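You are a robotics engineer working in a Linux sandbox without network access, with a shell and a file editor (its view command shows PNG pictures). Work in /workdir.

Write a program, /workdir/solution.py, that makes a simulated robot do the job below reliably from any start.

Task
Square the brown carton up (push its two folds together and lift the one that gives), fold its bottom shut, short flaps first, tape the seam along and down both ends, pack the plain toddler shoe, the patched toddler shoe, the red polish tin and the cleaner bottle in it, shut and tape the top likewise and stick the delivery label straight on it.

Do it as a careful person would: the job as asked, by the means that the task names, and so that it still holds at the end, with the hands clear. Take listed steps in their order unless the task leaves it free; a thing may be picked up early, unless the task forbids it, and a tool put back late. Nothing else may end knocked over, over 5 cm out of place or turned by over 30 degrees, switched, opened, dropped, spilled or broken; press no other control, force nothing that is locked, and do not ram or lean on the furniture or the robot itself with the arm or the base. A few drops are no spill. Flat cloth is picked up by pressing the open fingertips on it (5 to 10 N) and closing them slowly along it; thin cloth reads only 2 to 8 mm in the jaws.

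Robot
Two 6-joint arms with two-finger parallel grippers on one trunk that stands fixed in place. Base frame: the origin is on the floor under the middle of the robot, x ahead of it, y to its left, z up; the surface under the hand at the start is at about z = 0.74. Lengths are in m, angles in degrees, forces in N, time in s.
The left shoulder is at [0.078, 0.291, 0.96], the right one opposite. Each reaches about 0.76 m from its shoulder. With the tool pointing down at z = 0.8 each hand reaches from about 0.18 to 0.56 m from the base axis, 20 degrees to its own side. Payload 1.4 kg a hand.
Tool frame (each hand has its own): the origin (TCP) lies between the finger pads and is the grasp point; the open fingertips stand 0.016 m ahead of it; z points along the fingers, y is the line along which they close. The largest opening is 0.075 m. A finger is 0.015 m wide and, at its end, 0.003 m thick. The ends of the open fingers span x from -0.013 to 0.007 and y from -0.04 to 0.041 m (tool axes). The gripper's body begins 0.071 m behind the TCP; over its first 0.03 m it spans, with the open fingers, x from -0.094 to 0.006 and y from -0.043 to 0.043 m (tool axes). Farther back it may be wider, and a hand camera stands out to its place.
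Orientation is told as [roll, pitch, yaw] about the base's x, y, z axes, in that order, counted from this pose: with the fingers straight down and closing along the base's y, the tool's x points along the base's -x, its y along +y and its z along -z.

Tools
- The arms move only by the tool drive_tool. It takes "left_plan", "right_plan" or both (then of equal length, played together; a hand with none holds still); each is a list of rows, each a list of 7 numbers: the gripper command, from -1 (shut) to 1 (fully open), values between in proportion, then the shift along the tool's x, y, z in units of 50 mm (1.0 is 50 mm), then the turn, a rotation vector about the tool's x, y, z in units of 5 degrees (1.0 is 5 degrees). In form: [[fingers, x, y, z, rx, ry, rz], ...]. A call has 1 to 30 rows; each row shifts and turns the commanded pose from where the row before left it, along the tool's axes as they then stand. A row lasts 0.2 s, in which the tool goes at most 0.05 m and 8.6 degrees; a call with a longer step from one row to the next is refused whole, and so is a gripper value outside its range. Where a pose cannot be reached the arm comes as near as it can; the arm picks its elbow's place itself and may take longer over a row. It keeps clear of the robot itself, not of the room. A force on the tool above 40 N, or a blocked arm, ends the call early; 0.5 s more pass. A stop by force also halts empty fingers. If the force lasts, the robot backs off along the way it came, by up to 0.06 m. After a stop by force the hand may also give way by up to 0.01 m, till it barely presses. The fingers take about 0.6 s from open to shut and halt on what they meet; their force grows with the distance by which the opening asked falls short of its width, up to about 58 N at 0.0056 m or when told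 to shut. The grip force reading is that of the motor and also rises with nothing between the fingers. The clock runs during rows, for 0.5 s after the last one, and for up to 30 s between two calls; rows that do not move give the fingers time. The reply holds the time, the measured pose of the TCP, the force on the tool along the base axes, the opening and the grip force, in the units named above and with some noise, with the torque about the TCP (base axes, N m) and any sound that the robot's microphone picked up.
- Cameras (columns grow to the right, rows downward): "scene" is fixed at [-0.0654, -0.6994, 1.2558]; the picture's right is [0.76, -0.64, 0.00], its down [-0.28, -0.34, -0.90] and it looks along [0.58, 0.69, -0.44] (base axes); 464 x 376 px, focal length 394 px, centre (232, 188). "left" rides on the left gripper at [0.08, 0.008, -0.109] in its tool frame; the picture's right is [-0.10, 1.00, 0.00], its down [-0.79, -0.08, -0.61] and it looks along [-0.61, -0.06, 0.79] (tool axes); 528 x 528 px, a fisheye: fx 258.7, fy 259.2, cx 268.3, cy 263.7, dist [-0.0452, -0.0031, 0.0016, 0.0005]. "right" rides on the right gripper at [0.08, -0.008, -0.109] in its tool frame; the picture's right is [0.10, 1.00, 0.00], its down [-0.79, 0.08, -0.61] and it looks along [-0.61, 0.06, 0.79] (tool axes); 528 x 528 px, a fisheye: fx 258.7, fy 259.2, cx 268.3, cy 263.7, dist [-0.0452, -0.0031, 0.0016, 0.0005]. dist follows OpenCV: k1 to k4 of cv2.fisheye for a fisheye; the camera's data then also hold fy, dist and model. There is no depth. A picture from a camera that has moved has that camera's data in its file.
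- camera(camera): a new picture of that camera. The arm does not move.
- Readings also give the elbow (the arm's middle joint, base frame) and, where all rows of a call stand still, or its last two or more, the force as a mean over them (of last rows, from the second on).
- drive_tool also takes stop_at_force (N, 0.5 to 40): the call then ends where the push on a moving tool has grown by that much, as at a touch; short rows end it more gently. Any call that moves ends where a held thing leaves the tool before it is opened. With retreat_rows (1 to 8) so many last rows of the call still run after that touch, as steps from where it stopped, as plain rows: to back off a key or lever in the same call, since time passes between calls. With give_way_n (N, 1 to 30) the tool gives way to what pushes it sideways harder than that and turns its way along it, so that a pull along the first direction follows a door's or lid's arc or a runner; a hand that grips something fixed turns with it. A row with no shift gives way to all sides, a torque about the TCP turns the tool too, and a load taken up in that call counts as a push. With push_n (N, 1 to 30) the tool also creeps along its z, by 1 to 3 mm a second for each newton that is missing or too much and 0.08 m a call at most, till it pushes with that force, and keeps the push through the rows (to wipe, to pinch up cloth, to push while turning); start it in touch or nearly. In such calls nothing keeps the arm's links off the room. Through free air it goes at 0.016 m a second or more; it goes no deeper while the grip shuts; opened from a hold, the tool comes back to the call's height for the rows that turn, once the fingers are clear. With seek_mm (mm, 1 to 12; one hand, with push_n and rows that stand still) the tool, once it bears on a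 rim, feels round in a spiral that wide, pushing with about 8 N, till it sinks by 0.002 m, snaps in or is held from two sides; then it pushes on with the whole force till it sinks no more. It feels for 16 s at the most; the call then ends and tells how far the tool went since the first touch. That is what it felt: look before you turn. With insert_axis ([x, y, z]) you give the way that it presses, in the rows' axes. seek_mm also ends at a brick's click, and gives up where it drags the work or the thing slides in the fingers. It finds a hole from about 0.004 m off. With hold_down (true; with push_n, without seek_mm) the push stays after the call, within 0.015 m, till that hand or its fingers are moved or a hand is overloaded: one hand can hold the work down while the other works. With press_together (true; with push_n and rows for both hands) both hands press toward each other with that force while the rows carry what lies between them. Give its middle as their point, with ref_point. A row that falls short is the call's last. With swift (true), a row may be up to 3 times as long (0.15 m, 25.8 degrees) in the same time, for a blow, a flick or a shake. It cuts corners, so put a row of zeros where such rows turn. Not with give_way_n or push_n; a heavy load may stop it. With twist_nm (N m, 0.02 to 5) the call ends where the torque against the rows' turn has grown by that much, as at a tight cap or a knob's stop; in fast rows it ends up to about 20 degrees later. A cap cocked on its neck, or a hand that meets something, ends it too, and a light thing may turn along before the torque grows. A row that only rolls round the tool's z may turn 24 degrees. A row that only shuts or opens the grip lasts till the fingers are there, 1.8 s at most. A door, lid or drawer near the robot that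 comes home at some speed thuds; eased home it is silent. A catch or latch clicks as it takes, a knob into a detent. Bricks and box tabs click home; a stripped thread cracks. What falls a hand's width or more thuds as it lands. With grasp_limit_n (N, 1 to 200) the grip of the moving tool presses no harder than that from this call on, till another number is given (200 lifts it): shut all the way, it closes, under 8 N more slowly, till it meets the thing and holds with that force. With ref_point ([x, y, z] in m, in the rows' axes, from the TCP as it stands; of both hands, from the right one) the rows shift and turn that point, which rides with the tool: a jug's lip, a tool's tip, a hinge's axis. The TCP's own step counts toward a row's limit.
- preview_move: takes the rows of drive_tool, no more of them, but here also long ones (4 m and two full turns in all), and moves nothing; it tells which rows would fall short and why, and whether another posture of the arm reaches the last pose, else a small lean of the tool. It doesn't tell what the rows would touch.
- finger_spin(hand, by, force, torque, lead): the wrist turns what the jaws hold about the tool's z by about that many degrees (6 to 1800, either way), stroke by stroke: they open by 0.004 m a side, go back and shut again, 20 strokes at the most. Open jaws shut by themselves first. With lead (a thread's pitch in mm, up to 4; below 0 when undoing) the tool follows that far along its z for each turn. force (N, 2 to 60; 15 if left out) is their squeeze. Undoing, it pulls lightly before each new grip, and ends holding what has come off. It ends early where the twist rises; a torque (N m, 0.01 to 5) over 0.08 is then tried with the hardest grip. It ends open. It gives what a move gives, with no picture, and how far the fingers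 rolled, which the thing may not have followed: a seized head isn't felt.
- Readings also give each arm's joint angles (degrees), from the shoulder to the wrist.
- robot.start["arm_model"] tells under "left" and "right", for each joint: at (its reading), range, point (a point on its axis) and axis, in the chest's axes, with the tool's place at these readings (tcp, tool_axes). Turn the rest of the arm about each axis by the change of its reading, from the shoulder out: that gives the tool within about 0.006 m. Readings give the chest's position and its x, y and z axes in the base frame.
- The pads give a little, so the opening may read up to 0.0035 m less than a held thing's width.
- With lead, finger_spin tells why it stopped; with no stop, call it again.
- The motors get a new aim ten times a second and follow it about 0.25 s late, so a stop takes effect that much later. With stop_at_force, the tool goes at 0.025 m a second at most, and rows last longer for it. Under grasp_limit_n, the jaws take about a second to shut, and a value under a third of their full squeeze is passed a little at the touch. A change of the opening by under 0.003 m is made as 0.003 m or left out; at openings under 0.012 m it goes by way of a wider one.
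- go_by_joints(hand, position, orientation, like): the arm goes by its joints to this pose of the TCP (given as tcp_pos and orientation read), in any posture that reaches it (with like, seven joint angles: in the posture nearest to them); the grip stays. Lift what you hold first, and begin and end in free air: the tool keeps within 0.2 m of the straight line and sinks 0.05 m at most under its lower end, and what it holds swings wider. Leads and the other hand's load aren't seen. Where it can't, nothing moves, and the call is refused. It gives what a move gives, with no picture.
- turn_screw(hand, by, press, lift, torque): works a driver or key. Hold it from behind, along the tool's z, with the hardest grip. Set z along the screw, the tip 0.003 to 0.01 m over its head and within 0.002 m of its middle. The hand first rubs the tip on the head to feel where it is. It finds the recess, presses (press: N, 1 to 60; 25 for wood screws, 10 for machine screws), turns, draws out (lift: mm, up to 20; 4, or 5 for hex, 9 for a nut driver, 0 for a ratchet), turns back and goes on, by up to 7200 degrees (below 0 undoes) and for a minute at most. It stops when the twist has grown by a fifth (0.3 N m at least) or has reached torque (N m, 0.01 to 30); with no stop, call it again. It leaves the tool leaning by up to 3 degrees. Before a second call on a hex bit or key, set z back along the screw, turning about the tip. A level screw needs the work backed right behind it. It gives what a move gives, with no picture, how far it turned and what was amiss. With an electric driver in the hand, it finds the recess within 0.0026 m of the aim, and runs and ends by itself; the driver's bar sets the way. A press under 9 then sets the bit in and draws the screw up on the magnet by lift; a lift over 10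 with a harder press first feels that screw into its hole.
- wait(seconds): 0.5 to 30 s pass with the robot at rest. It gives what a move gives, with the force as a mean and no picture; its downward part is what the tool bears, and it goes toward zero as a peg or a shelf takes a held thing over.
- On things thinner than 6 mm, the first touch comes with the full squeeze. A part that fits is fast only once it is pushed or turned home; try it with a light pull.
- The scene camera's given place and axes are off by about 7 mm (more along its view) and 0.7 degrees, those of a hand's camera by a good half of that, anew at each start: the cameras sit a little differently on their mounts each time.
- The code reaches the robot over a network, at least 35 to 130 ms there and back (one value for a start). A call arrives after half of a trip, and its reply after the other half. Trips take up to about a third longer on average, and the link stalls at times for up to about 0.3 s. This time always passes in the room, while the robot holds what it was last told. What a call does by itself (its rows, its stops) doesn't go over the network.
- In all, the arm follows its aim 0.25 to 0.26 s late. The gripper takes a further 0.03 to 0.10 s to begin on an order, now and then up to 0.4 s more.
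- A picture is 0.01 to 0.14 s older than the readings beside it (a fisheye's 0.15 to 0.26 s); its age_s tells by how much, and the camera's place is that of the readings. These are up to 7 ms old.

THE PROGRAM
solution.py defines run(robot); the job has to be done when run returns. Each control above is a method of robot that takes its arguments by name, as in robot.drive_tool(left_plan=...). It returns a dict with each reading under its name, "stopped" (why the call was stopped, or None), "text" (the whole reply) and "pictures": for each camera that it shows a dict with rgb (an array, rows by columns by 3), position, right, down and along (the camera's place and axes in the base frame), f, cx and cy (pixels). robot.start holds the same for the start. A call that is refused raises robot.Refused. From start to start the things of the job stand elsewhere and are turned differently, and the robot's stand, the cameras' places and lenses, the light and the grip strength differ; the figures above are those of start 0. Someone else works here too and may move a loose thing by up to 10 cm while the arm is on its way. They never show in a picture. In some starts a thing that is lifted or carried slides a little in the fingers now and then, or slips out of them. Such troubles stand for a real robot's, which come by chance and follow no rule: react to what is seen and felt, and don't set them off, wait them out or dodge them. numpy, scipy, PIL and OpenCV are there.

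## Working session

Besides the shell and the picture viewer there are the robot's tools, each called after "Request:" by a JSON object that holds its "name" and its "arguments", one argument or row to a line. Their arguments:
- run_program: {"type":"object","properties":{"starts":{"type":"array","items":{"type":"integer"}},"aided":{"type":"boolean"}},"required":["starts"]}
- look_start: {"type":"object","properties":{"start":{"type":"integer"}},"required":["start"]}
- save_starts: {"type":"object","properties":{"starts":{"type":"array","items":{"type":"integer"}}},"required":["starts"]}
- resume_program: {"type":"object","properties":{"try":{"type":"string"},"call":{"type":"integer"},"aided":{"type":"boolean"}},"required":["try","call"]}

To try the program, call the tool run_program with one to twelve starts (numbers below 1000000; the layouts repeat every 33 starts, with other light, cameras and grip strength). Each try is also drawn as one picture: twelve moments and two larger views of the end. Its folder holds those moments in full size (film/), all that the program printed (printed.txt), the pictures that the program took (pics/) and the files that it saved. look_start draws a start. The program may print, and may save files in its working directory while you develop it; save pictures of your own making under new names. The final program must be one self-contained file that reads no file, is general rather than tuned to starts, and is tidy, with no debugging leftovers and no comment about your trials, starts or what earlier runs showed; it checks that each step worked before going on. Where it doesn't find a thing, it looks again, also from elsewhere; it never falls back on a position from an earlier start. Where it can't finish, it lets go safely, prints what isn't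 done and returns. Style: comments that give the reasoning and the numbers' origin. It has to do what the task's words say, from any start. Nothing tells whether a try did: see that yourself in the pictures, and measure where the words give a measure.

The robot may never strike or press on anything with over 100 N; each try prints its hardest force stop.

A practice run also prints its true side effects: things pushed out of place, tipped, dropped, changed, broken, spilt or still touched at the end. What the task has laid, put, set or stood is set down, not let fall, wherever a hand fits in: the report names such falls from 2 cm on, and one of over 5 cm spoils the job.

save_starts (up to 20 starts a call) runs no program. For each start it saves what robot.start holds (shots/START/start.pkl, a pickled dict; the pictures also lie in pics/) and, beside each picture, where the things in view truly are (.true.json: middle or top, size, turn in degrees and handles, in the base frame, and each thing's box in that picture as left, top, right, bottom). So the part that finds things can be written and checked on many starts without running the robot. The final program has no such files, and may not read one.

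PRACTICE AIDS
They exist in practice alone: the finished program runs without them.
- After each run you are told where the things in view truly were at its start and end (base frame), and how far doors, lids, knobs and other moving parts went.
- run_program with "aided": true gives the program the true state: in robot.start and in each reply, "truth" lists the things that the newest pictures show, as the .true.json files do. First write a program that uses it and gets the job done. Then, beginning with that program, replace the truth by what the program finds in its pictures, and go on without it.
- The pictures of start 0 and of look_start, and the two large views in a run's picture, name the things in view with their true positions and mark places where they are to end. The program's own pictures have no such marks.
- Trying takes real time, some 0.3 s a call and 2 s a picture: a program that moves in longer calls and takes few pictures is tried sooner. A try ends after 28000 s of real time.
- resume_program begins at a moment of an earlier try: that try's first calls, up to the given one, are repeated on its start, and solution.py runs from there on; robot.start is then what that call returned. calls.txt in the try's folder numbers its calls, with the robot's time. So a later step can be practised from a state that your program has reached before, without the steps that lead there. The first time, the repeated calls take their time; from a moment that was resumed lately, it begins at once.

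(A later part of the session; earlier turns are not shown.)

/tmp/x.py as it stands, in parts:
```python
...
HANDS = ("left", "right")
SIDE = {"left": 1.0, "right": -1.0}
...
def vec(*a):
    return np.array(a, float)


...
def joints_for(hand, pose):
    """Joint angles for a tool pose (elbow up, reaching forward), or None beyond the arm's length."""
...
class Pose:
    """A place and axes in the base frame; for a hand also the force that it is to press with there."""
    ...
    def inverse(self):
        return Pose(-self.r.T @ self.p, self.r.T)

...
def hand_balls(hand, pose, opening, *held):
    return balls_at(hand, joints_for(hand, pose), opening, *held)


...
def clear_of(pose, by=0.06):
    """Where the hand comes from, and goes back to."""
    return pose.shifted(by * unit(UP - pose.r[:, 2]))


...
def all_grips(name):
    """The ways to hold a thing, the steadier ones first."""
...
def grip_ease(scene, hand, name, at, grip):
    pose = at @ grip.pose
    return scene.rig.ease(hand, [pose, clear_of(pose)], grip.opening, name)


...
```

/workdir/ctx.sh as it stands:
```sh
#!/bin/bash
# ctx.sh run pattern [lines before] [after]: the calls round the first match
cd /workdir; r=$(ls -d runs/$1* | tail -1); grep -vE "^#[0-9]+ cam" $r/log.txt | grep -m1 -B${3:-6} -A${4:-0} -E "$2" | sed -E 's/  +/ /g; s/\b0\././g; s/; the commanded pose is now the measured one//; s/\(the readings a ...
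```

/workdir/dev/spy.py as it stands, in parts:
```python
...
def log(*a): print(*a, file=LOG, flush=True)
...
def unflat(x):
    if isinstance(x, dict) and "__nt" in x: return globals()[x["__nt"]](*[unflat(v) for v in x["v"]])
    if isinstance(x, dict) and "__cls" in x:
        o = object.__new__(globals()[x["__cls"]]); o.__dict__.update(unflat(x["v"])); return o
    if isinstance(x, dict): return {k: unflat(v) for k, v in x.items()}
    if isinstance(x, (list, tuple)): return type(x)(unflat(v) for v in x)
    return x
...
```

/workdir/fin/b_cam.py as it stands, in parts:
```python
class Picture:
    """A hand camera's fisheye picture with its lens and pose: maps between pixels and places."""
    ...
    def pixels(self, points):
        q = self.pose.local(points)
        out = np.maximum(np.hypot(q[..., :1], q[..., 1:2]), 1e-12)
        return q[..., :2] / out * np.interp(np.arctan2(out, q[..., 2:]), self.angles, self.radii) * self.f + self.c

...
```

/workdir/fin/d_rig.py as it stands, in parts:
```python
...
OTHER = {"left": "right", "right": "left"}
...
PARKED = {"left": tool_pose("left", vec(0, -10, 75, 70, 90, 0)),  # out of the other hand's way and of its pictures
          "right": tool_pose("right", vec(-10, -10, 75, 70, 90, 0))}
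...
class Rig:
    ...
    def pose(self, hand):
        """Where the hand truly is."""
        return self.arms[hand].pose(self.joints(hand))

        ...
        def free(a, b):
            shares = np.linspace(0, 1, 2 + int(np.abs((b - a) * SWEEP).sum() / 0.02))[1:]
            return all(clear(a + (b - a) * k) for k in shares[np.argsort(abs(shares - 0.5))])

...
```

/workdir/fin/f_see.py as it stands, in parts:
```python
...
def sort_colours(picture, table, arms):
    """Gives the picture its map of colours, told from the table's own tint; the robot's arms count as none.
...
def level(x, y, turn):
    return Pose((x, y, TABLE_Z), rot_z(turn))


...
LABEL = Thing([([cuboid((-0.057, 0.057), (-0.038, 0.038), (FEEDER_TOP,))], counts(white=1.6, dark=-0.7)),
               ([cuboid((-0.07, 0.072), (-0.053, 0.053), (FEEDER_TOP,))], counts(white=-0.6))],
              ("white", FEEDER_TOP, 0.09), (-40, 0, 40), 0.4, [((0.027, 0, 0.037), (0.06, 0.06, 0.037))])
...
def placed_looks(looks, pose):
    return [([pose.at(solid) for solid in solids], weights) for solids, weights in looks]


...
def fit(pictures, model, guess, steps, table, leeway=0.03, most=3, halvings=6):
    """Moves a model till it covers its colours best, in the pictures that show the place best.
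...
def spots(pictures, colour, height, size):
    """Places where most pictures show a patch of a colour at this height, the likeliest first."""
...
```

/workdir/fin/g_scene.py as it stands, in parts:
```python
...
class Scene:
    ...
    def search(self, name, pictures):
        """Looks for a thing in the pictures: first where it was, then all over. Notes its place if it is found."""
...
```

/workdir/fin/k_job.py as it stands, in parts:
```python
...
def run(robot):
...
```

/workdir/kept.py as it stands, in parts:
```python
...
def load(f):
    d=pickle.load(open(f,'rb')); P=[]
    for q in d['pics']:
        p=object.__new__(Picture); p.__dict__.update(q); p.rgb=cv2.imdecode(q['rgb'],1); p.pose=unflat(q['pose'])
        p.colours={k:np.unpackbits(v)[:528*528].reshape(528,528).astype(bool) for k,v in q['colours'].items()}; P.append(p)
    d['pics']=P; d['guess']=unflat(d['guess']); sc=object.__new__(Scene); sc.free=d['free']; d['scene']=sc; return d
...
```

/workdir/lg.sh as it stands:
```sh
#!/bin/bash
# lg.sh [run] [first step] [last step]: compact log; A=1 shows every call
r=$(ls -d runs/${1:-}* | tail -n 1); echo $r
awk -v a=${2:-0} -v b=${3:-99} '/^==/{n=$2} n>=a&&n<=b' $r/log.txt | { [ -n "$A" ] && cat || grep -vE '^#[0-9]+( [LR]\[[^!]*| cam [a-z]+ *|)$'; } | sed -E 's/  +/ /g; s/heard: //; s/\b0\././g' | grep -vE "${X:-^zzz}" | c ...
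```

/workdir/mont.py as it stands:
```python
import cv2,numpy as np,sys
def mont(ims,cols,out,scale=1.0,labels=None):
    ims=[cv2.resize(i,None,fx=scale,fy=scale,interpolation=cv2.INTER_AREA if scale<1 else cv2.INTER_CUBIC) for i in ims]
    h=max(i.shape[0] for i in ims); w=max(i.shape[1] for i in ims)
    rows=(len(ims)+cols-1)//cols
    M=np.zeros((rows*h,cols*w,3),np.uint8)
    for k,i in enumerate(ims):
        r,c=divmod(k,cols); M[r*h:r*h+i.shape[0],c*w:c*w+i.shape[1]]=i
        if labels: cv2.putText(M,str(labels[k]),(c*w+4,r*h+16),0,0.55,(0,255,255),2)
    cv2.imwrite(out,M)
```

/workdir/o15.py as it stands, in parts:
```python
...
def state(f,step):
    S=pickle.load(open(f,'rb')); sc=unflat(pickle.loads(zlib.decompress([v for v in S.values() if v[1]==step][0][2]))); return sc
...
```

View /workdir/runs/101_start3/film.png

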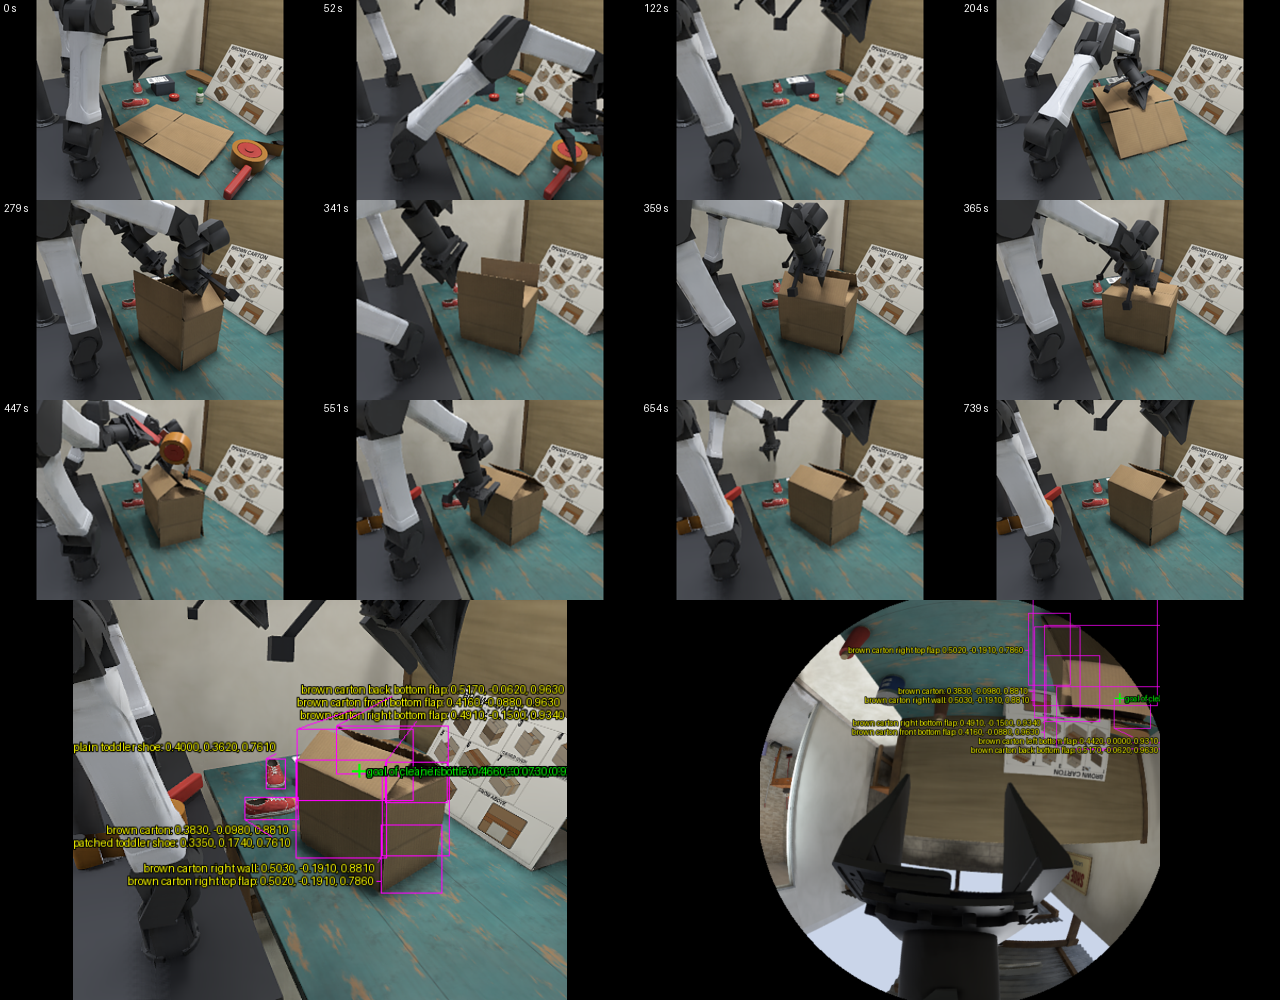

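```bash
cd /workdir; ls runs/101_start3/pics | grep -v json | awk -F_ '$1>30' | tr '\n' ' ' | cut -c1-900; echo; grep -n "^24[5-8] \|^ *24[5-8]" runs/101_start3/calls.txt | cut -c1-150; cat show.py; ls runs/101_start3/film
```

```text
032_left.png 035_left.png 040_right.png 044_right.png 047_right.png 051_right.png 055_right.png 058_right.png 062_right.png 066_right.png 071_right.png 077_right.png 093_right.png 107_right.png 123_scene.png 126_scene.png 128_scene.png 132_scene.png 134_scene.png 136_scene.png 140_scene.png 144_right.png 147_right.png 162_right.png 165_right.png 172_scene.png 174_scene.png 176_scene.png 178_scene.png 180_scene.png 182_scene.png 184_scene.png 188_scene.png 193_right.png 196_right.png 210_right.png 214_right.png 222_scene.png 224_scene.png 226_scene.png 228_scene.png 230_scene.png 232_scene.png 234_scene.png 236_scene.png 238_scene.png 240_scene.png 250_right.png 253_right.png 257_right.png 262_right.png 278_scene.png 287_scene.png 288_left.png 289_right.png 301_right.png 304_right.png 308_right.png 311_right.png 314_scene.png 315_left.png 316_right.png 323_right.png 326_right.png 329_scen

245:245 419.3 s drive_tool
246:246 423.5 s drive_tool
247:247 423.6 s camera
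248:248 426.8 s drive_tool
import sys,glob,os
from mont import *
# show.py run [pattern|indices...] 
run=sorted(glob.glob('runs/*'+sys.argv[1]+'*'))[-1] if sys.argv[1]!='-' else max(glob.glob('runs/*'),key=os.path.getmtime)
fs=[f for f in sorted(glob.glob(run+'/pics/*.png')) if not os.path.basename(f).startswith('000')]
a=sys.argv[2:]
cols=int(a[0]) if a else 4; sc=float(a[1]) if len(a)>1 else 0.8
if len(a)>2:
    if a[2] in('scene','left','right'): fs=[f for f in fs if a[2] in f]; a=a[1:]
    if len(a)>2: fs=eval('fs['+a[2]+']') if ':' in a[2] else [fs[int(i)] for i in a[2].split(',')]
print(run,len(fs))
mont([cv2.imread(f) for f in fs],cols,'v/m1.png',sc,[os.path.basename(f)[:-4] for f in fs])
00_0s.png
01_52s.png
02_122s.png
03_204s.png
04_279s.png
05_341s.png
06_359s.png
07_365s.png
08_447s.png
09_551s.png
10_654s.png
11_739s.png
```

```bash
cd /workdir; python3 - <<'E'
from mont import *
import glob
fs=['runs/101_start3/pics/%s.png'%n for n in ('262_right','278_scene','287_scene')]+['runs/101_start3/film/08_447s.png']
f=sorted(glob.glob('runs/101_start12/pics/*scene.png')); 
import re
n=int(re.search(r'#(\d+) cam scene[^\n]*\nwall',open('runs/101_start12/log.txt').read()).group(1))
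g=[x for x in f if int(x.split('/')[-1][:3])>n][0]
fs+= [g]+sorted(glob.glob('runs/101_start21/pics/28*scene.png')+glob.glob('runs/101_start21/pics/29*scene.png'))[:1]
print(fs)
mont([cv2.imread(f) for f in fs],3,'v/m1.png',1.0,[x[5:] for x in fs])
E
```

```text
['runs/101_start3/pics/262_right.png', 'runs/101_start3/pics/278_scene.png', 'runs/101_start3/pics/287_scene.png', 'runs/101_start3/film/08_447s.png', 'runs/101_start12/pics/340_scene.png', 'runs/101_start21/pics/282_scene.png']
```

View /workdir/v/m1.png

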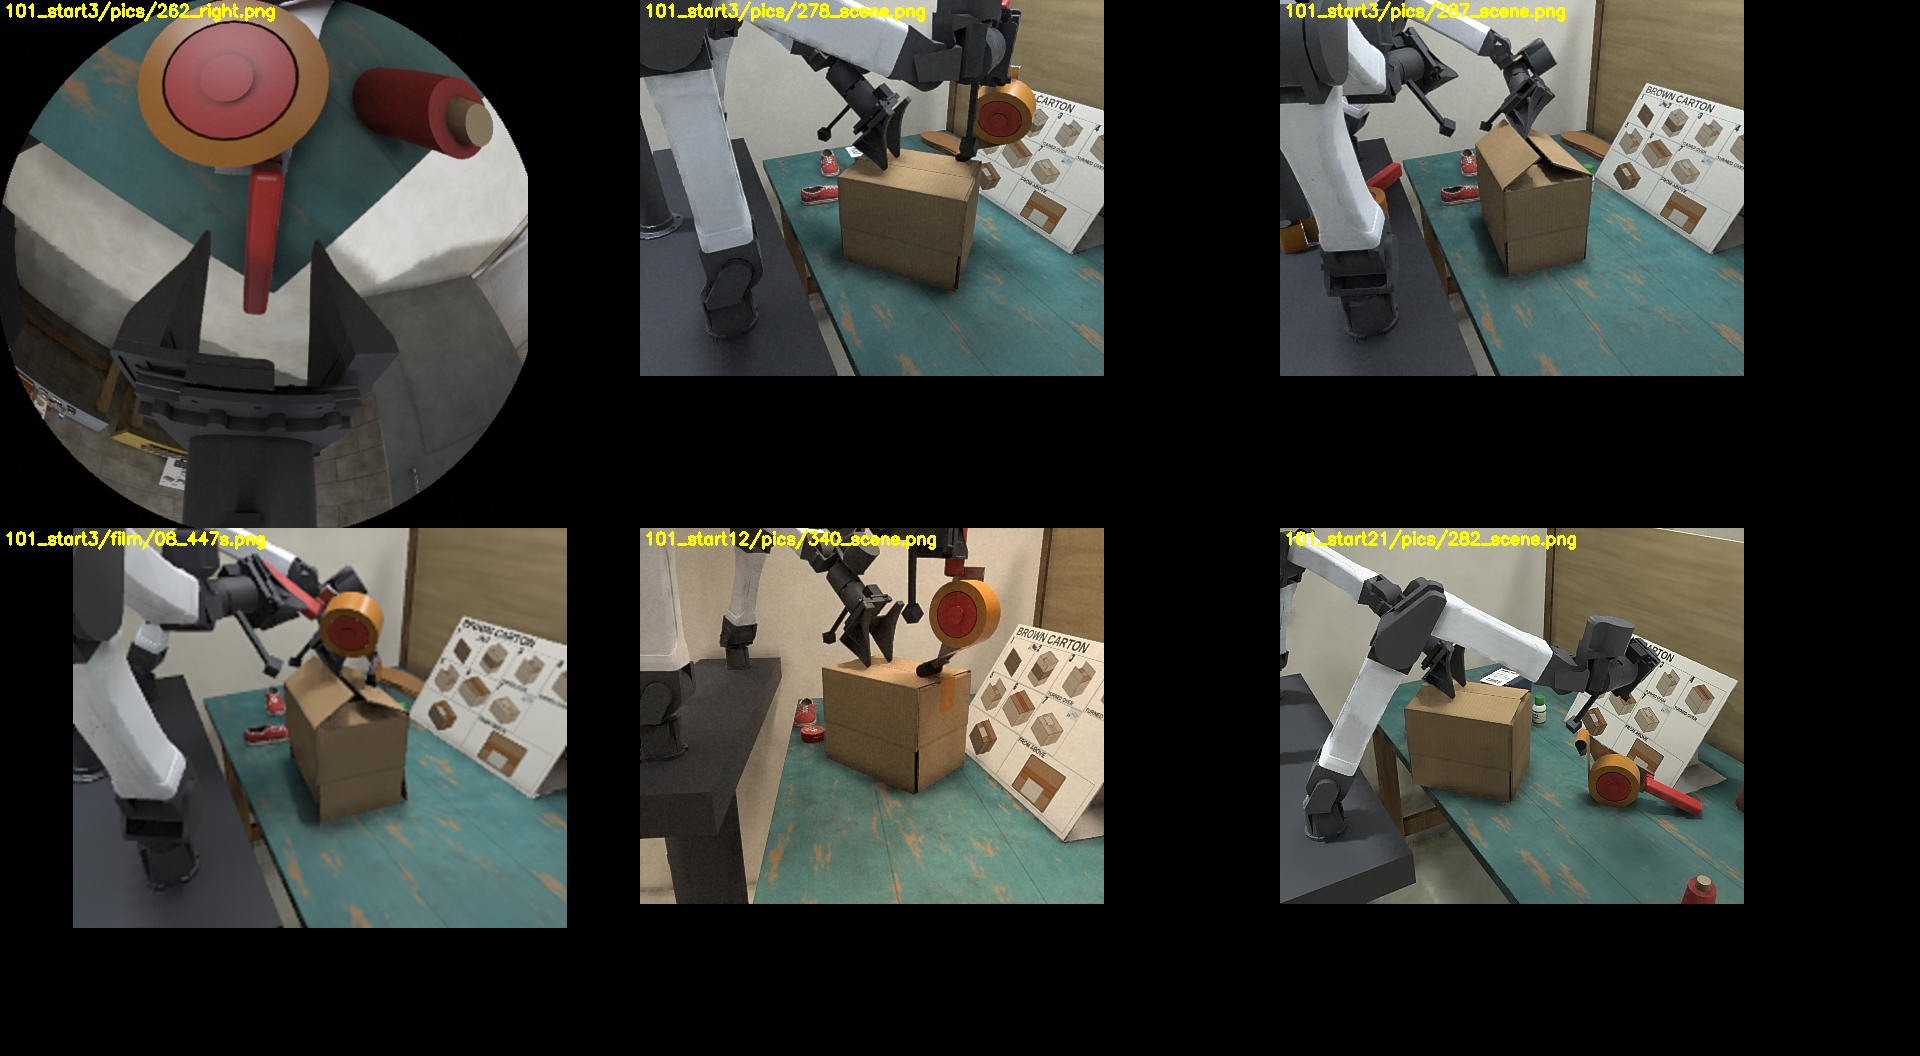

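```bash
cd /workdir; for s in 3 21 12 13 18 19 20 22 23 25 9; do echo -n "$s: "; awk '/^== 9/{f=1} f&&/ o22 /{n++; if(n>=2&&n<=5) printf "%s %s %s | ",$2,$3,$5} /^== 10/{exit}' runs/101_start$s/log.txt; grep -m1 "   card" runs/101_start$s/log.txt; done; cat > t_gun.py <<'E'
import sys,o15
from o15 import *
for s in (3,21,12,20):
    g,scene=o15.state('runs/101_start%d/states.pkl'%s,9) if 0 else (None,None)
E
cat o15.py
```

```text
3: R[302,-635,812] F[-2,2,-5] e[-5,-2,-4] | R[617,-363,1036] F[6,-2,-4] e[-5,0,-19] | R[593,-297,1062] F[7,-2,-5] e[-4,1,-17] | R[595,-298,1067] F[-6,2,-6] e[-4,1,-16] |    card 0.735 -0.26 0.13
21: R[353,-682,810] F[0,-1,-6] e[-5,0,-9] |    card 0.77 -0.44 -0.03
12: R[364,-713,817] F[2,-3,-6] e[-7,-2,-7] | R[636,-384,1053] F[7,-3,-3] e[-2,-3,-14] | R[595,-288,1085] F[6,-2,-6] e[0,-2,-12] | R[593,-286,1086] F[5,-2,-3] e[-1,-2,-13] |    card 0.615 -0.42 -0.0
13: R[332,-691,816] F[2,-3,-7] e[-5,0,-7] | R[638,-404,1026] F[4,-1,-4] e[0,-2,-16] | R[602,-294,1066] F[7,-1,-5] e[2,-1,-15] | R[599,-293,1072] F[5,-1,-3] e[2,-1,-13] |    card 0.63 -0.39 0.02
18: R[279,-697,819] F[0,0,-6] e[-5,-1,-4] | R[490,-302,1154] F[5,-1,1] e[-5,1,-11] | R[608,-306,1071] F[6,-2,-4] e[0,0,-14] | R[600,-288,1076] F[-3,0,-6] e[0,1,-14] |    card 0.71 -0.32 0.1
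19: R[246,-684,818] F[0,0,-6] e[-5,-5,-6] | R[607,-391,1046] F[7,-4,-4] e[-1,-1,-16] | R[600,-296,1075] F[4,-1,-3] e[-1,-3,-15] | R[598,-293,1077] F[1,0,-6] e[-1,-3,-17] |    card 0.61 -0.36 0.05
20: R[359,-702,820] F[-1,0,-6] e[-5,-2,-6] | R[637,-400,1049] F[6,-2,-4] e[-1,-2,-16] | R[594,-290,1088] F[-1,-1,-8] e[0,0,-15] | R[592,-289,1090] F[4,-2,-4] e[1,0,-15] |    card 0.765 -0.46 -0.05
22: R[352,-694,812] F[0,-1,-7] e[-7,0,-6] | R[635,-399,1037] F[7,-2,-3] e[-3,-3,-16] | R[599,-302,1072] F[6,-2,-5] e[-1,-1,-15] | R[599,-300,1074] F[3,-1,-5] e[0,-1,-15] |    card 0.635 -0.47 -0.05
23: R[347,-684,810] F[0,0,-5] e[-5,-1,-6] | R[634,-406,1017] F[6,-3,-3] e[-2,0,-15] | R[594,-302,1056] F[5,-2,-5] e[-2,0,-13] | R[595,-302,1060] F[-3,1,-6] e[-2,1,-13] |    card 0.73 -0.44 -0.03
25: R[236,-693,816] F[0,-3,-7] e[-3,-2,-5] | R[617,-381,1045] F[7,-3,-3] e[-2,0,-16] | R[588,-288,1074] F[3,-1,-2] e[0,0,-15] | R[587,-288,1079] F[2,0,-5] e[0,0,-15] |    card 0.58 -0.45 -0.04
9: R[341,-667,773] F[-1,0,0] e[-1,1,1] | R[341,-665,813] F[1,0,-6] e[-4,-2,-6] | R[633,-344,1056] F[7,-3,-4] e[-3,-2,-18] | R[612,-293,1077] F[4,-1,-5] e[0,-2,-15] |    card 0.75 -0.33 0.09
from kept import *
def state(f,step):
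    S=pickle.load(open(f,'rb')); sc=unflat(pickle.loads(zlib.decompress([v for v in S.values() if v[1]==step][0][2]))); return sc
if __name__=='__main__':
    sc=state('/tmp/dry/15/states.pkl',14); print({k:v.round(2) for k,v in sc.places.items()},sc.edge,sc.back,sc.carton.place)
    name='tin'; grips=lowering(name)[0]; at=level(*sc.places[name])
    print('left grips',sorted([round(grip_ease(sc,'left',name,at,g),2) for g in all_grips(name)])[-5:])
    R=[(a.p[:2].round(2).tolist(),fits(sc,name,a,.02),round(max(grip_ease(sc,'right',name,a,g) for g in grips[:7]),1)) for a in places_near(sc.spot(*RELAY),.06,.03,(0,))]
    print(R)
    import json
    for s in range(33):
        o={}
        for f in glob.glob('shots/%d/pics/*.true.json'%s):
            T=json.load(open(f)); T=T if isinstance(T,list) else T['things']
            for t in T:
                for k,n in TRUE.items():
                    if t['name']==n and k!='label': o[k]=round(math.dist(t['centre'][:2],(.06,.3)),2)
        if max(o.values())>.55: print(s,o)
```

```bash
cd /workdir; A=1 W=140 X="cam |^#[0-9]+ [LR]\[[^]]*\] F[^ ]* o[0-9]+ e[^ ]*$" ./lg.sh 101_start24 3 3 | sed -n 2,26p; for s in 3 9 12 13 18 19 20 21 22 23 25; do echo -n "$s: "; ./lg.sh 101_start$s 3 3 | grep -E "best|search carton" | sed -E 's/best reach the flat carton//; s/search carton//; s/off.*//' | head -13 | tr -d '\n' | cut -c1-260; echo; done
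```

```text
== 3 slide the flat carton into reach call 92 t153 cpu23
 search carton .363 -.236 -91 off 0 -2 -1 q0.99
 best reach the flat carton (40, 45) 1
 best reach the flat carton (0, 45) 1
#96 L[368,302,1170] F[-1,0,-2] o0 e[-1,0,0] R[214,-260,1032] F[2,0,1] o0 e[1,0,0]
#99 L[369,-62,799] F[-2,1,0] o0 e[0,0,-1] R[354,-355,813] F[2,0,-2] o0 e[0,1,-1]
#100 L[368,-60,759] F[-2,0,3] o0 e[4,-8,7] R[359,-356,777] F[1,0,5] o0 e[21,-3,15]
#101 L[438,-110,761] F[-5,4,6] o0 e[-3,-3,5] R[412,-406,776] F[-4,2,10] o0 e[11,-2,9]
#102 L[436,-111,807] F[4,-3,-2] o0 e[-1,-1,-2] R[410,-404,822] F[1,0,-4] o0 e[0,0,-2]
 search carton .389 -.262 -99 off -1 -2 -0 q1.12
 best reach the flat carton (40, 45) 1
 best reach the flat carton (0, 45) 1
#107 L[371,302,1169] F[0,0,-1] o0 e[2,0,-1] R[273,-284,1029] F[1,-1,-1] o0 e[0,-2,-2]
#110 L[417,-88,798] F[2,-1,2] o0 e[-1,1,1] R[362,-378,813] F[0,-1,-2] o0 e[-1,1,-2]
#111 L[415,-88,759] F[3,-1,6] o0 e[3,-7,9] R[366,-380,777] F[1,0,4] o0 e[18,-5,14]
#112 L[438,-110,760] F[-4,5,6] o0 e[-1,-3,6] R[415,-404,777] F[0,0,5] o0 e[11,-2,8]
#113 L[436,-110,804] F[1,0,-2] o0 e[-1,1,-3] R[411,-402,824] F[0,0,-4] o0 e[0,1,-2]
 search carton .394 -.276 -104 off -2 -4 -1 q1.10
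 best reach the flat carton (0, 45) 1
 best reach the flat carton (0, 45) 1
#118 L[370,303,1168] F[2,1,2] o0 e[0,0,-2] R[275,-283,1030] F[-2,0,-2] o0 e[1,-1,-1]
#121 L[427,-108,797] F[-1,2,2] o0 e[-2,0,0] R[357,-391,813] F[1,-1,1] o0 e[-1,0,-1]
#122 L[426,-107,757] F[-1,2,5] o0 e[8,-10,11] R[363,-393,777] F[1,0,6] o0 e[20,-6,15]
#123 L[430,-112,758] F[-3,4,7] o0 e[3,-2,6] R[415,-404,776] F[-2,1,6] o0 e[11,-4,9]
#124 L[432,-112,803] F[0,1,-2] o0 e[0,1,-3] R[410,-403,822] F[1,-1,-4] o0 e[-1,0,-1]
3:   .405 -.101 -61 q0.99  (0, 45) 1  (0, 35) 1  .436 -.203 -91 q1.00

9:   .430 -.122 -88   (0, 45) 1  (0, 35) 1  .436 -.206 -92 

12:   .342 -.268 -97   (40, 35) 1  (80, 35) 1  .416 -.282 -94 

13:   .431 -.295 -74   (0, 35) 1  (0, 35) 1  .431 -.283 -91 

18:   .365 -.163 -108   (-40, 35) 1  (40, 35) 1  .427 -.252 -95 

19:   .342 -.164 -111   (-40, 35) 1  (40, 35) 1  .428 -.265 -93 

20:   .450 -.252 -90   (0, 35) 1  (0, 35) 1  .434 -.276 -93 

21:   .508 -.145 -77   (0, 35) 1  (0, 35) 1  .438 -.252 -91   (0, 35) 1  (0, 35) 1  .434 -.262 -92 

22:   .416 -.261 -106   (0, 35) 1  (0, 45) 1  .412 -.268 -102   (0, 35) 1  (0, 45) 1  .414 -.269 -101   (0, 35) 1  (0, 45) 1  .416 -.272 -100   (0, 35) 1  (0, 45) 1  .417 -.272 -100 

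23:   .416 -.249 -88   (40, 45) 1  (0, 35) 1  .431 -.282 -92 

25:   .345 -.171 -96   (-40, 45) 1  (40, 35) 1  .402 -.266 -82   (0, 45) 1  (0, 35) 1  .427 -.277 -91 
```

```bash
cd /workdir; A=1 W=170 X="cam " ./lg.sh 101_start9 14 14 | sed -n 2,22p; W=330 ./ctx.sh 101_start12 "short by" 1 0; W=200 ./ctx.sh 101_start12 "hardest" 2 1; grep -l "seen bottle q0.00" runs/101*/log.txt; grep -h -B1 "seen bottle q0.00" runs/101*/log.txt; grep -h -B3 "seen bottle q0.00" runs/101*/log.txt | grep packed; grep -E "clutter|card" runs/101_start9/log.txt
```

```text
== 14 pack the tin call 479 t787 cpu40
#480 R[371,-358,1183] F[0,0,-1] o20 e[-2,0,-2]
#481 L[683,218,836] F[-8,1,0] o22 e[3,2,8]
 search tin .728 .223 0 off 3 3 0 q0.85
 best carry the tin 1
#484 L[679,219,830] F[8,-1,0] o75 e[-1,3,2]
#485 L[708,227,820] F[8,-1,-2] o75 e[2,2,1]
#486 L[720,223,846] F[-7,0,1] o75 e[16,1,28] !stops so far: 1 !stopped in row 1 (left hand): the arm was blocked (hand on something outside); the commanded pose is now th
TROUBLE a move was stopped: stopped in row 1 (left hand): the arm was blocked (hand on something outside); the commanded pose is now the measured one | _play < move < set
#490 L[720,223,846] F[-6,0,1] o75 e[0,0,0] !stops so far: 1
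#491 R[371,-357,1183] F[-1,0,-1] o32 e[0,0,0] !stops so far: 1
#492 L[705,226,866] F[6,0,-1] o75 e[0,0,-6] !stops so far: 1
#493 !stops so far: 1
#494 L[382,296,1189] F[3,0,3] o75 e[3,1,2] !stops so far: 1
#495 !stops so far: 1
#496 R[273,-350,998] F[2,1,2] o32 e[-1,0,1] !stops so far: 1
#499 R[274,-225,998] F[0,-2,0] o32 e[-2,1,0] !stops so far: 1
 carton .391 -.289 97 off -8 3 1 shear -2 q0.97
== 14 pack the tin call 501 t814 cpu41
#502 R[376,-358,1183] F[-2,0,-5] o32 e[3,-1,-2] !stops so far: 1
#503 L[654,214,854] F[-1,0,2] o75 e[-1,-3,3] !stops so far: 1
#160 R[369,-320,988] F[0,0,0] o50 e[0,-1,1]
#161 R[193,-63,949] F[1,0,2] o50 e[-56,87,29] !right hand : row 21 (row 21: the arm would meet the robot's body; short by .004 m and 1.0 degrees)

 search patched shoe .364 .206 -148 off -8 -3 -0 q0.52
#426 L[389,240,778] F[-2,-1,1] o29 e[1,-1,2]
#427 L[390,241,778] F[0,0,0] o3 e[1,0,2] !stops so far: 1, the hardest at 40 N !stopped in row 3 (left hand): the force on the tool passed its limit at 40 N ; the commanded pose is now the mea
#428 L[390,241,818] F[2,-1,-3] o3 e[1,0,-3] !stops so far: 1, the hardest at 40 N

   card 0.75 -0.33 0.09
   clutter [ 0.47 -0.66] [0.04 0.05]
   clutter [0.56 0.34] [0.06 0.06]
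   clutter [ 0.72 -0.66] [0.07 0.07]
   clutter [ 0.82 -0.7 ] [0.11 0.05]
   clutter [ 0.83 -0.5 ] [0.03 0.03]
   clutter [0.87 0.35] [0.28 0.09]
```

```bash
cd /workdir; for f in runs/101*/log.txt; do grep -E "seen bottle|packed bottle" $f | tr '\n' ' ' | sed -E 's/  +/ /g'; echo $f; done | grep -v "q0.9"; python3 - <<'E'
from mont import *
import glob
f=sorted(glob.glob('runs/101_start9/pics/5[3-4]*.png'))
print(f[:6])
sc=[x for x in f if 'scene' in x][0]; i=f.index(sc)
fs=f[i-1:i+2]
mont([cv2.imread(f) for f in fs],3,'v/m1.png',0.9,[x[-14:] for x in fs])
E
```

```text
 packed bottle [-1. -9. 48.] turn 149 tilt 1 seen bottle q1.00 runs/101_start18/log.txt
runs/101_start21/log.txt
runs/101_start24/log.txt
runs/101_start3/log.txt
runs/101_start9/log.txt
['runs/101_start9/pics/530_right.png', 'runs/101_start9/pics/539_right.png', 'runs/101_start9/pics/542_right.png', 'runs/101_start9/pics/546_left.png', 'runs/101_start9/pics/549_scene.png']
```

View /workdir/v/m1.png

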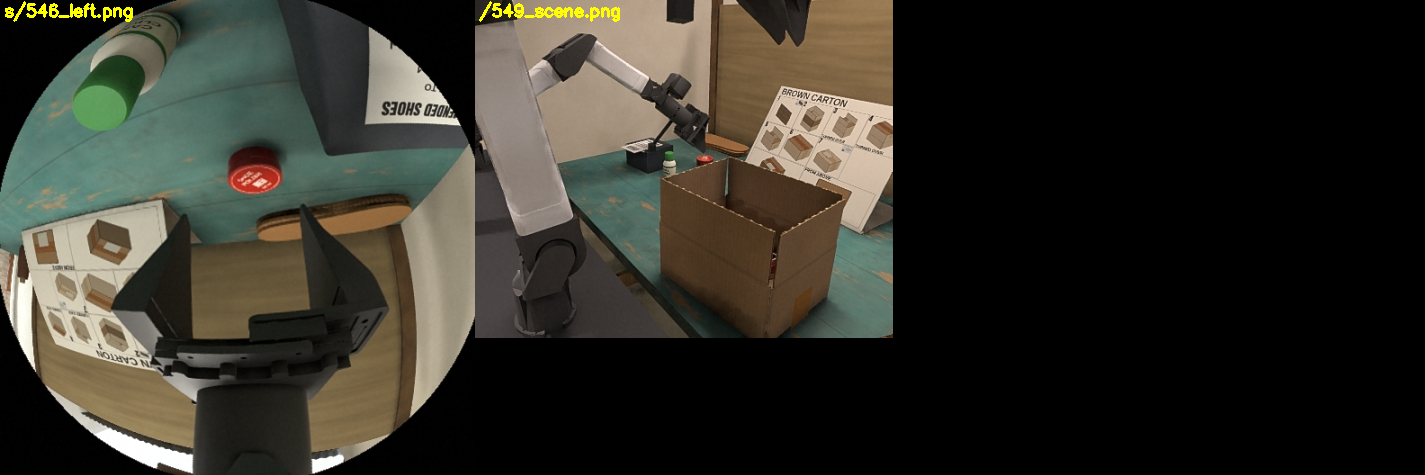

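```bash
cd /workdir; grep -h "search label" runs/10[1]*/log.txt runs/099*/log.txt | awk 'NR%1==0' | sed -E 's/ +search label//' | cut -c1-42 | paste - - - - | head -20; grep "search label" runs/101_start9/log.txt; cat > t_x.py <<'E'
from o15 import *
sc=state('runs/101_start9/states.pkl',14)
print({k:(v[0].p.round(3),v[1].round(3)) for k,v in sc.rig.blocks.items() if k[:5] in('label','clutt','bottl','instr')})
at=level(*sc.places['tin'])
for g in all_grips('tin'):
    e=grip_ease(sc,'left','tin',at,g)
    if e>.5:
        p=clear_of(at@g.pose); b=hand_balls('left',p,.075); print(round(e,2),p.p.round(3),p.r[:,2].round(2),p.at((.08,0,-.12)).round(3),joints_for('left',p).round())
E
python3 t_x.py; grep -E "^48[4-6] " runs/101_start9/calls.txt; python3 -c "
import json;print(json.load(open('runs/101_start9/pics/550_left.json')) if __import__('os').path.exists('runs/101_start9/pics/550_left.json') else '')"
```

```text
 0.475 0.118 20 off -7 -5 -2 q0.95	 0.475 0.117 20 off -7 -6 -2 q0.91	 0.472 0.118 19 off -10 -5 -3 q1.00	 0.501 0.145 16 off 2 0 -0 q0.95
 0.501 0.145 15 off 2 0 -1 q0.92	 0.497 0.147 15 off -2 2 -1 q1.01	 0.518 0.199 6 off -10 -1 0 q0.86	 0.519 0.198 5 off -9 -2 -1 q0.89
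 0.516 0.200 6 off -12 0 0 q1.00	 0.404 0.260 14 off -4 0 -1 q0.89	 0.404 0.259 14 off -4 -1 -1 q0.92	 0.402 0.260 14 off -6 -0 -1 q0.99
 0.560 0.132 -2 off -5 -3 -2 q0.88	 0.560 0.132 -2 off -5 -3 -2 q0.89	 0.555 0.135 -2 off -10 -0 -2 q0.64	 0.695 0.204 25 off -1 1 1 q0.94
 0.560 0.143 -1 off -10 6 -0 q0.89	 0.559 0.143 -2 off -11 6 -1 q0.91	 0.557 0.143 -2 off -13 6 -1 q0.97	 0.515 0.140 1 off 0 5 1 q0.95
 0.515 0.140 1 off 0 5 1 q0.89	 0.512 0.140 -0 off -3 5 -0 q0.98	 0.519 0.182 -1 off 4 -3 -1 q0.88	 0.475 0.280 2 off 4 -5 0 q0.53
 0.476 0.279 1 off 5 -6 -1 q0.88	 0.472 0.280 1 off 1 -5 -1 q0.97	 0.497 0.292 -6 off -1 7 -0 q0.88	 0.622 0.504 35 off 79 183 28 q0.65
 0.569 0.176 -8 off -6 8 1 q0.74	 0.568 0.175 -9 off -7 7 0 q0.88	 0.566 0.177 -7 off -9 9 2 q0.98	 0.577 0.164 21 off -2 7 -1 q0.75
 0.577 0.163 23 off -2 6 1 q0.85	 0.579 0.158 21 off 0 1 -1 q0.88	 0.482 0.125 21 off -0 2 -1 q0.94	 0.500 0.147 16 off 1 2 -0 q0.95
 0.556 0.221 36 off 1 -4 -0 q0.86	 0.556 0.221 36 off 1 -4 -0 q0.88	 0.553 0.223 35 off -2 -2 -1 q1.01	 0.652 0.233 8 off 5 -10 -1 q0.93
 0.652 0.233 9 off 5 -10 0 q0.82	 0.649 0.234 8 off 2 -9 -1 q0.98	 0.519 0.258 -0 off 2 2 -0 q0.90	 0.520 0.257 -1 off 3 1 -1 q0.82
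 0.515 0.258 0 off -2 2 0 q1.00	 0.653 0.186 22 off -11 -6 -2 q0.80	 0.651 0.186 22 off -13 -6 -2 q0.97	 0.649 0.188 24 off -15 -4 0 q0.99
 0.518 0.200 6 off -10 -0 -0 q0.86	 0.404 0.260 14 off -4 0 -1 q0.89		
   search label 0.622 0.504 35 off 79 183 28 q0.65
{'instructions': (array([ 0.886, -0.122,  0.779]), array([0.1  , 0.213, 0.23 ])), 'label 0': (array([0.644, 0.519, 0.777]), array([0.06 , 0.06 , 0.037])), 'bottle 0': (array([0.546, 0.186, 0.784]), array([0.019, 0.019, 0.044])), 'clutter 1': (array([ 0.472, -0.665,  0.74 ]), array([0.025, 0.028, 0.11 ])), 'clutter 2': (array([0.558, 0.343, 0.74 ]), array([0.037, 0.037, 0.11 ])), 'clutter 3': (array([ 0.725, -0.665,  0.74 ]), array([0.04, 0.04, 0.11])), 'clutter 4': (array([ 0.822, -0.7  ,  0.74 ]), array([0.062, 0.03 , 0.11 ])), 'clutter 5': (array([ 0.835, -0.5  ,  0.74 ]), array([0.02, 0.02, 0.11])), 'clutter 6': (array([0.868, 0.35 , 0.74 ]), array([0.145, 0.048, 0.11 ]))}
0.97 [0.69  0.234 0.809] [ 0.68 -0.18 -0.71] [0.553 0.27  0.837] [ 5. 63. 58. 15. 83. -7.]
0.59 [0.691 0.21  0.807] [ 0.68  0.39 -0.62] [0.566 0.138 0.818] [ 15.  68.  50.  20. 124.  31.]
0.89 [0.687 0.234 0.807] [ 0.76 -0.2  -0.62] [0.548 0.272 0.818] [ 4. 58. 72. -1. 82. -7.]
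1 [0.687 0.232 0.807] [ 0.78 -0.14 -0.62] [0.545 0.257 0.818] [ 5. 58. 73. -2. 86. -3.]
0.96 [0.686 0.229 0.807] [ 0.79 -0.07 -0.62] [0.543 0.242 0.818] [ 7. 57. 73. -2. 91.  1.]
0.67 [0.687 0.204 0.813] [ 0.67  0.47 -0.57] [0.569 0.122 0.816] [ 17.  68.  49.  21. 130.  36.]
0.77 [0.681 0.236 0.813] [ 0.79 -0.21 -0.57] [0.542 0.274 0.816] [ 4. 55. 79. -8. 81. -6.]
1 [0.68  0.233 0.813] [ 0.81 -0.14 -0.57] [0.538 0.258 0.816] [ 5. 54. 80. -9. 86. -3.]
0.97 [0.68  0.23  0.813] [ 0.82 -0.07 -0.57] [0.536 0.242 0.816] [ 7. 54. 80. -9. 91.  1.]
484 796.8 s drive_tool
485 798.2 s drive_tool
486 799.5 s drive_tool
{'position': [0.5583, 0.2616, 0.826], 'right': [0.2942, 0.9552, 0.0328], 'down': [-0.0249, -0.0266, 0.9993], 'along': [0.9554, -0.2948, 0.0159], 'f': 258.7, 'cx': 268.3, 'cy': 263.7, 'fy': 259.2, 'dist': [-0.0452, -0.0031, 0.0016, 0.0005], 'model': 'fisheye', 'age_s': 0.182}
```

```bash
cd /workdir; cat kept.py fin/b_cam.py; cat > surv.py <<'E'
# surv.py run...: the survey again, offline
from o15 import *
import json,sys
def pictures_of(run):
    sc=state(run+'/states.pkl',1); out=[]
    fs=[f for f in sorted(glob.glob(run+'/pics/*.png')) if 'scene' not in f and '/000_' not in f][:18]
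    park={h:hand_balls(h,PARKED[h],.075) for h in HANDS}
    for f in fs:
        h='left' if 'left' in f[-9:] else 'right'; d=json.load(open(f[:-4]+'.json')); d['rgb']=cv2.imread(f)[...,::-1].copy(); p=Picture(d)
        nominal=Pose((0.08,0.008*SIDE[h],-0.109),np.array([[-.1*SIDE[h],1,0],[-.79,-.08*SIDE[h],-.61],[-.61,-.06*SIDE[h],.79]]).T)
        d0=json.load(open(run+'/pics/000_%s.json'%h)); d0['rgb']=0
        mount=unflat(pickle.loads(zlib.decompress(pickle.load(open(run+'/states.pkl','rb'))[0][2]))).rig.arms[h].mount
        q=joints_for(h,p.pose@mount.inverse()); tool=sc.rig.arms[h].pose(q); p.pose=tool@sc.rig.arms[h].mount
        sort_colours(p,sc.tint[h],np.vstack([hand_balls(h,tool,.075),park[OTHER[h]]])); out.append(p)
    return sc,out
if __name__=='__main__':
    sc,P=pictures_of(sys.argv[1]); print(sc.ends,sc.edge,sc.back)
    sc.free[:]=True
    colour,height,size=LABEL.spot
    for at in spots(P,colour,height,size)[:12]:
        t=[fit(P,lambda x:placed_looks(LABEL.looks,level(*x)),(at[0]-.027,at[1],turn),vec(size/5,size/5,10),sc.on_table,leeway=.05,halvings=3) for turn in LABEL.turns]
        print(at[:2],[(x.round(2).tolist(),round(q,2)) for x,q in t])
    im=[]
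    for p in P[:9]:
        v=p.rgb[...,::-1].copy(); v[p.colours['white']]=(255,0,255)
        for pt,c in (((.543,.321,.815),(0,255,0)),((.622,.504,.815),(0,0,255))): cv2.circle(v,tuple(p.pixels(np.array([pt]))[0].astype(int).tolist()),12,c,2)
        im.append(v)
    from mont import mont; mont(im[2:8],3,'v/m1.png',.8)
E
python3 surv.py runs/101_start9
```

```text
# kept.py: load fits saved by keep(); draw overlays
import glob,pickle,sys,os
from mont import mont
src=''.join(open(f).read() for f in sorted(glob.glob('/workdir/fin/[a-z]_*.py')))
spy=open('/workdir/dev/spy.py').read().replace('open("log.txt", "w")','open("/dev/null","w")')
exec(src+spy); DRY=True
def load(f):
    d=pickle.load(open(f,'rb')); P=[]
    for q in d['pics']:
        p=object.__new__(Picture); p.__dict__.update(q); p.rgb=cv2.imdecode(q['rgb'],1); p.pose=unflat(q['pose'])
        p.colours={k:np.unpackbits(v)[:528*528].reshape(528,528).astype(bool) for k,v in q['colours'].items()}; P.append(p)
    d['pics']=P; d['guess']=unflat(d['guess']); sc=object.__new__(Scene); sc.free=d['free']; d['scene']=sc; return d
def true_carton(d):
    T=d['truth']; g=d['guess']
    if 'brown carton' not in T: return None
    th=next((T[n]['now'] for n in('left wall','right wall') if n in T),None)
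    if th is None and 'back wall' in T: th=180-T['back wall']['now']
    f=T['brown carton']; c=np.array(f['centre'][:2])
    if 'back wall' in T: mid=(c+T['back wall']['centre'][:2])/2
    else: return None
    return vec(*mid, f['yaw']+180*round((g.place[2]-f['yaw'])/180), 90-th)
def draw(p,parts,col,img=None):
    img=p.rgb[...,::-1].copy() if img is None else img
    for solids,_ in parts:
        for s in solids:
            try: h=spatial.ConvexHull(s,qhull_options='QJ')
            except Exception: continue
            E={tuple(sorted(e)) for t in h.simplices for e in itertools.combinations(t,2)} if len(s)>8 else [(i,j) for i in range(len(s)) for j in range(i) if bin(i^j).count('1')==1]
            for i,j in E: cv2.polylines(img,[np.round(16*p.pixels(np.linspace(s[i],s[j],8))).astype(np.int32)],False,col,1,cv2.LINE_AA,4)
    return img
def classes(p):
    img=np.zeros((528,528,3),np.uint8)
    for k,c in dict(teal=(120,120,0),brown=(40,110,190),red=(0,0,255),green=(0,255,0),white=(255,255,255)).items(): img[p.colours[k]]=c
    img[~p.colours['shown']]=60
    return img


class Picture:
    """A hand camera's fisheye picture with its lens and pose: maps between pixels and places."""

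    def __init__(self, data):
        self.rgb = np.asarray(data["rgb"])
        u, _, vt = np.linalg.svd(np.column_stack([data["right"], data["down"], data["along"]]))
        self.pose = Pose(data["position"], u @ vt)
        self.f = vec(data["f"], data["fy"])
        self.c = vec(data["cx"], data["cy"]) - 0.5  # the pixels' middles lie on whole numbers here
        self.angles = np.linspace(0, 1.6, 400)
        self.radii = self.angles * (1 + sum(k * self.angles ** (2 * i + 2) for i, k in enumerate(data["dist"])))

    def pixels(self, points):
        q = self.pose.local(points)
        out = np.maximum(np.hypot(q[..., :1], q[..., 1:2]), 1e-12)
        return q[..., :2] / out * np.interp(np.arctan2(out, q[..., 2:]), self.angles, self.radii) * self.f + self.c

    def rays(self, pixels):
        q = (np.asarray(pixels, float) - self.c) / self.f
        out = np.maximum(np.hypot(q[..., :1], q[..., 1:]), 1e-12)
        angle = np.interp(out, self.radii, self.angles)
        return np.concatenate([q / out * np.sin(angle), np.cos(angle)], axis=-1) @ self.pose.r.T

    def sample(self, image, points):
        """The values of an image of this picture's size where the points show in it."""
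        at = self.pixels(points).astype(np.float32)
        return cv2.remap(image, at[..., 0], at[..., 1], cv2.INTER_LINEAR)
[-0.725  0.535] 0.25000000000000017 0.7500000000000006
[0.535 0.325] [([0.54, 0.33, 7.5], np.float64(0.83)), ([0.54, 0.33, 7.5], np.float64(0.82)), ([0.54, 0.33, 7.5], np.float64(0.81))]
[0.805 0.05 ] [([0.8, 0.05, -37.5], np.float64(0.56)), ([0.8, 0.05, -37.5], np.float64(0.56)), ([0.8, 0.05, 142.5], np.float64(0.55))]
[ 0.795 -0.285] [([0.81, -0.31, -30.0], np.float64(0.53)), ([0.8, -0.28, 40.0], np.float64(0.55)), ([0.8, -0.28, 47.5], np.float64(0.57))]
[ 0.755 -0.105] [([0.74, -0.12, -10.0], np.float64(0.47)), ([0.73, -0.14, 37.5], np.float64(0.56)), ([0.77, -0.1, 45.0], np.float64(0.49))]
[ 0.38  -0.715] [([0.38, -0.71, 5.0], np.float64(0.28)), ([0.38, -0.71, 5.0], np.float64(0.28)), ([0.41, -0.71, 25.0], np.float64(0.67))]
[ 0.6  -0.69] [([0.57, -0.69, -40.0], np.float64(0.54)), ([0.56, -0.7, 0.0], np.float64(0.61)), ([0.57, -0.71, 40.0], np.float64(0.59))]
[ 0.08 -0.69] [([-0.19, -1.09, 70.0], np.float64(-0.21)), ([0.07, -0.67, -20.0], np.float64(-0.19)), ([0.07, -0.67, 40.0], np.float64(-0.24))]
[0.43  0.595] [([0.37, 0.52, -45.0], np.float64(0.86)), ([0.42, 0.6, -17.5], np.float64(0.36)), ([0.39, 0.53, 35.0], np.float64(0.86))]
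[0.365 0.595] [([0.34, 0.6, -40.0], np.float64(0.28)), ([0.34, 0.61, 30.0], np.float64(0.37)), ([0.34, 0.61, 30.0], np.float64(0.58))]
[ 0.695 -0.745] [([0.61, -0.71, -5.0], np.float64(0.85)), ([0.61, -0.71, -5.0], np.float64(0.85)), ([0.62, -0.7, 30.0], np.float64(0.8))]
[0.08  0.485] [([0.29, 0.47, 20.0], np.float64(0.0)), ([0.29, 0.47, 20.0], np.float64(0.0)), ([0.08, 0.51, 35.0], np.float64(-0.09))]
[ 0.22 -0.39] [([0.19, -0.3, -92.5], np.float64(0.34)), ([0.19, -0.3, -92.5], np.float64(0.35)), ([0.19, -0.3, 87.5], np.float64(0.35))]
```

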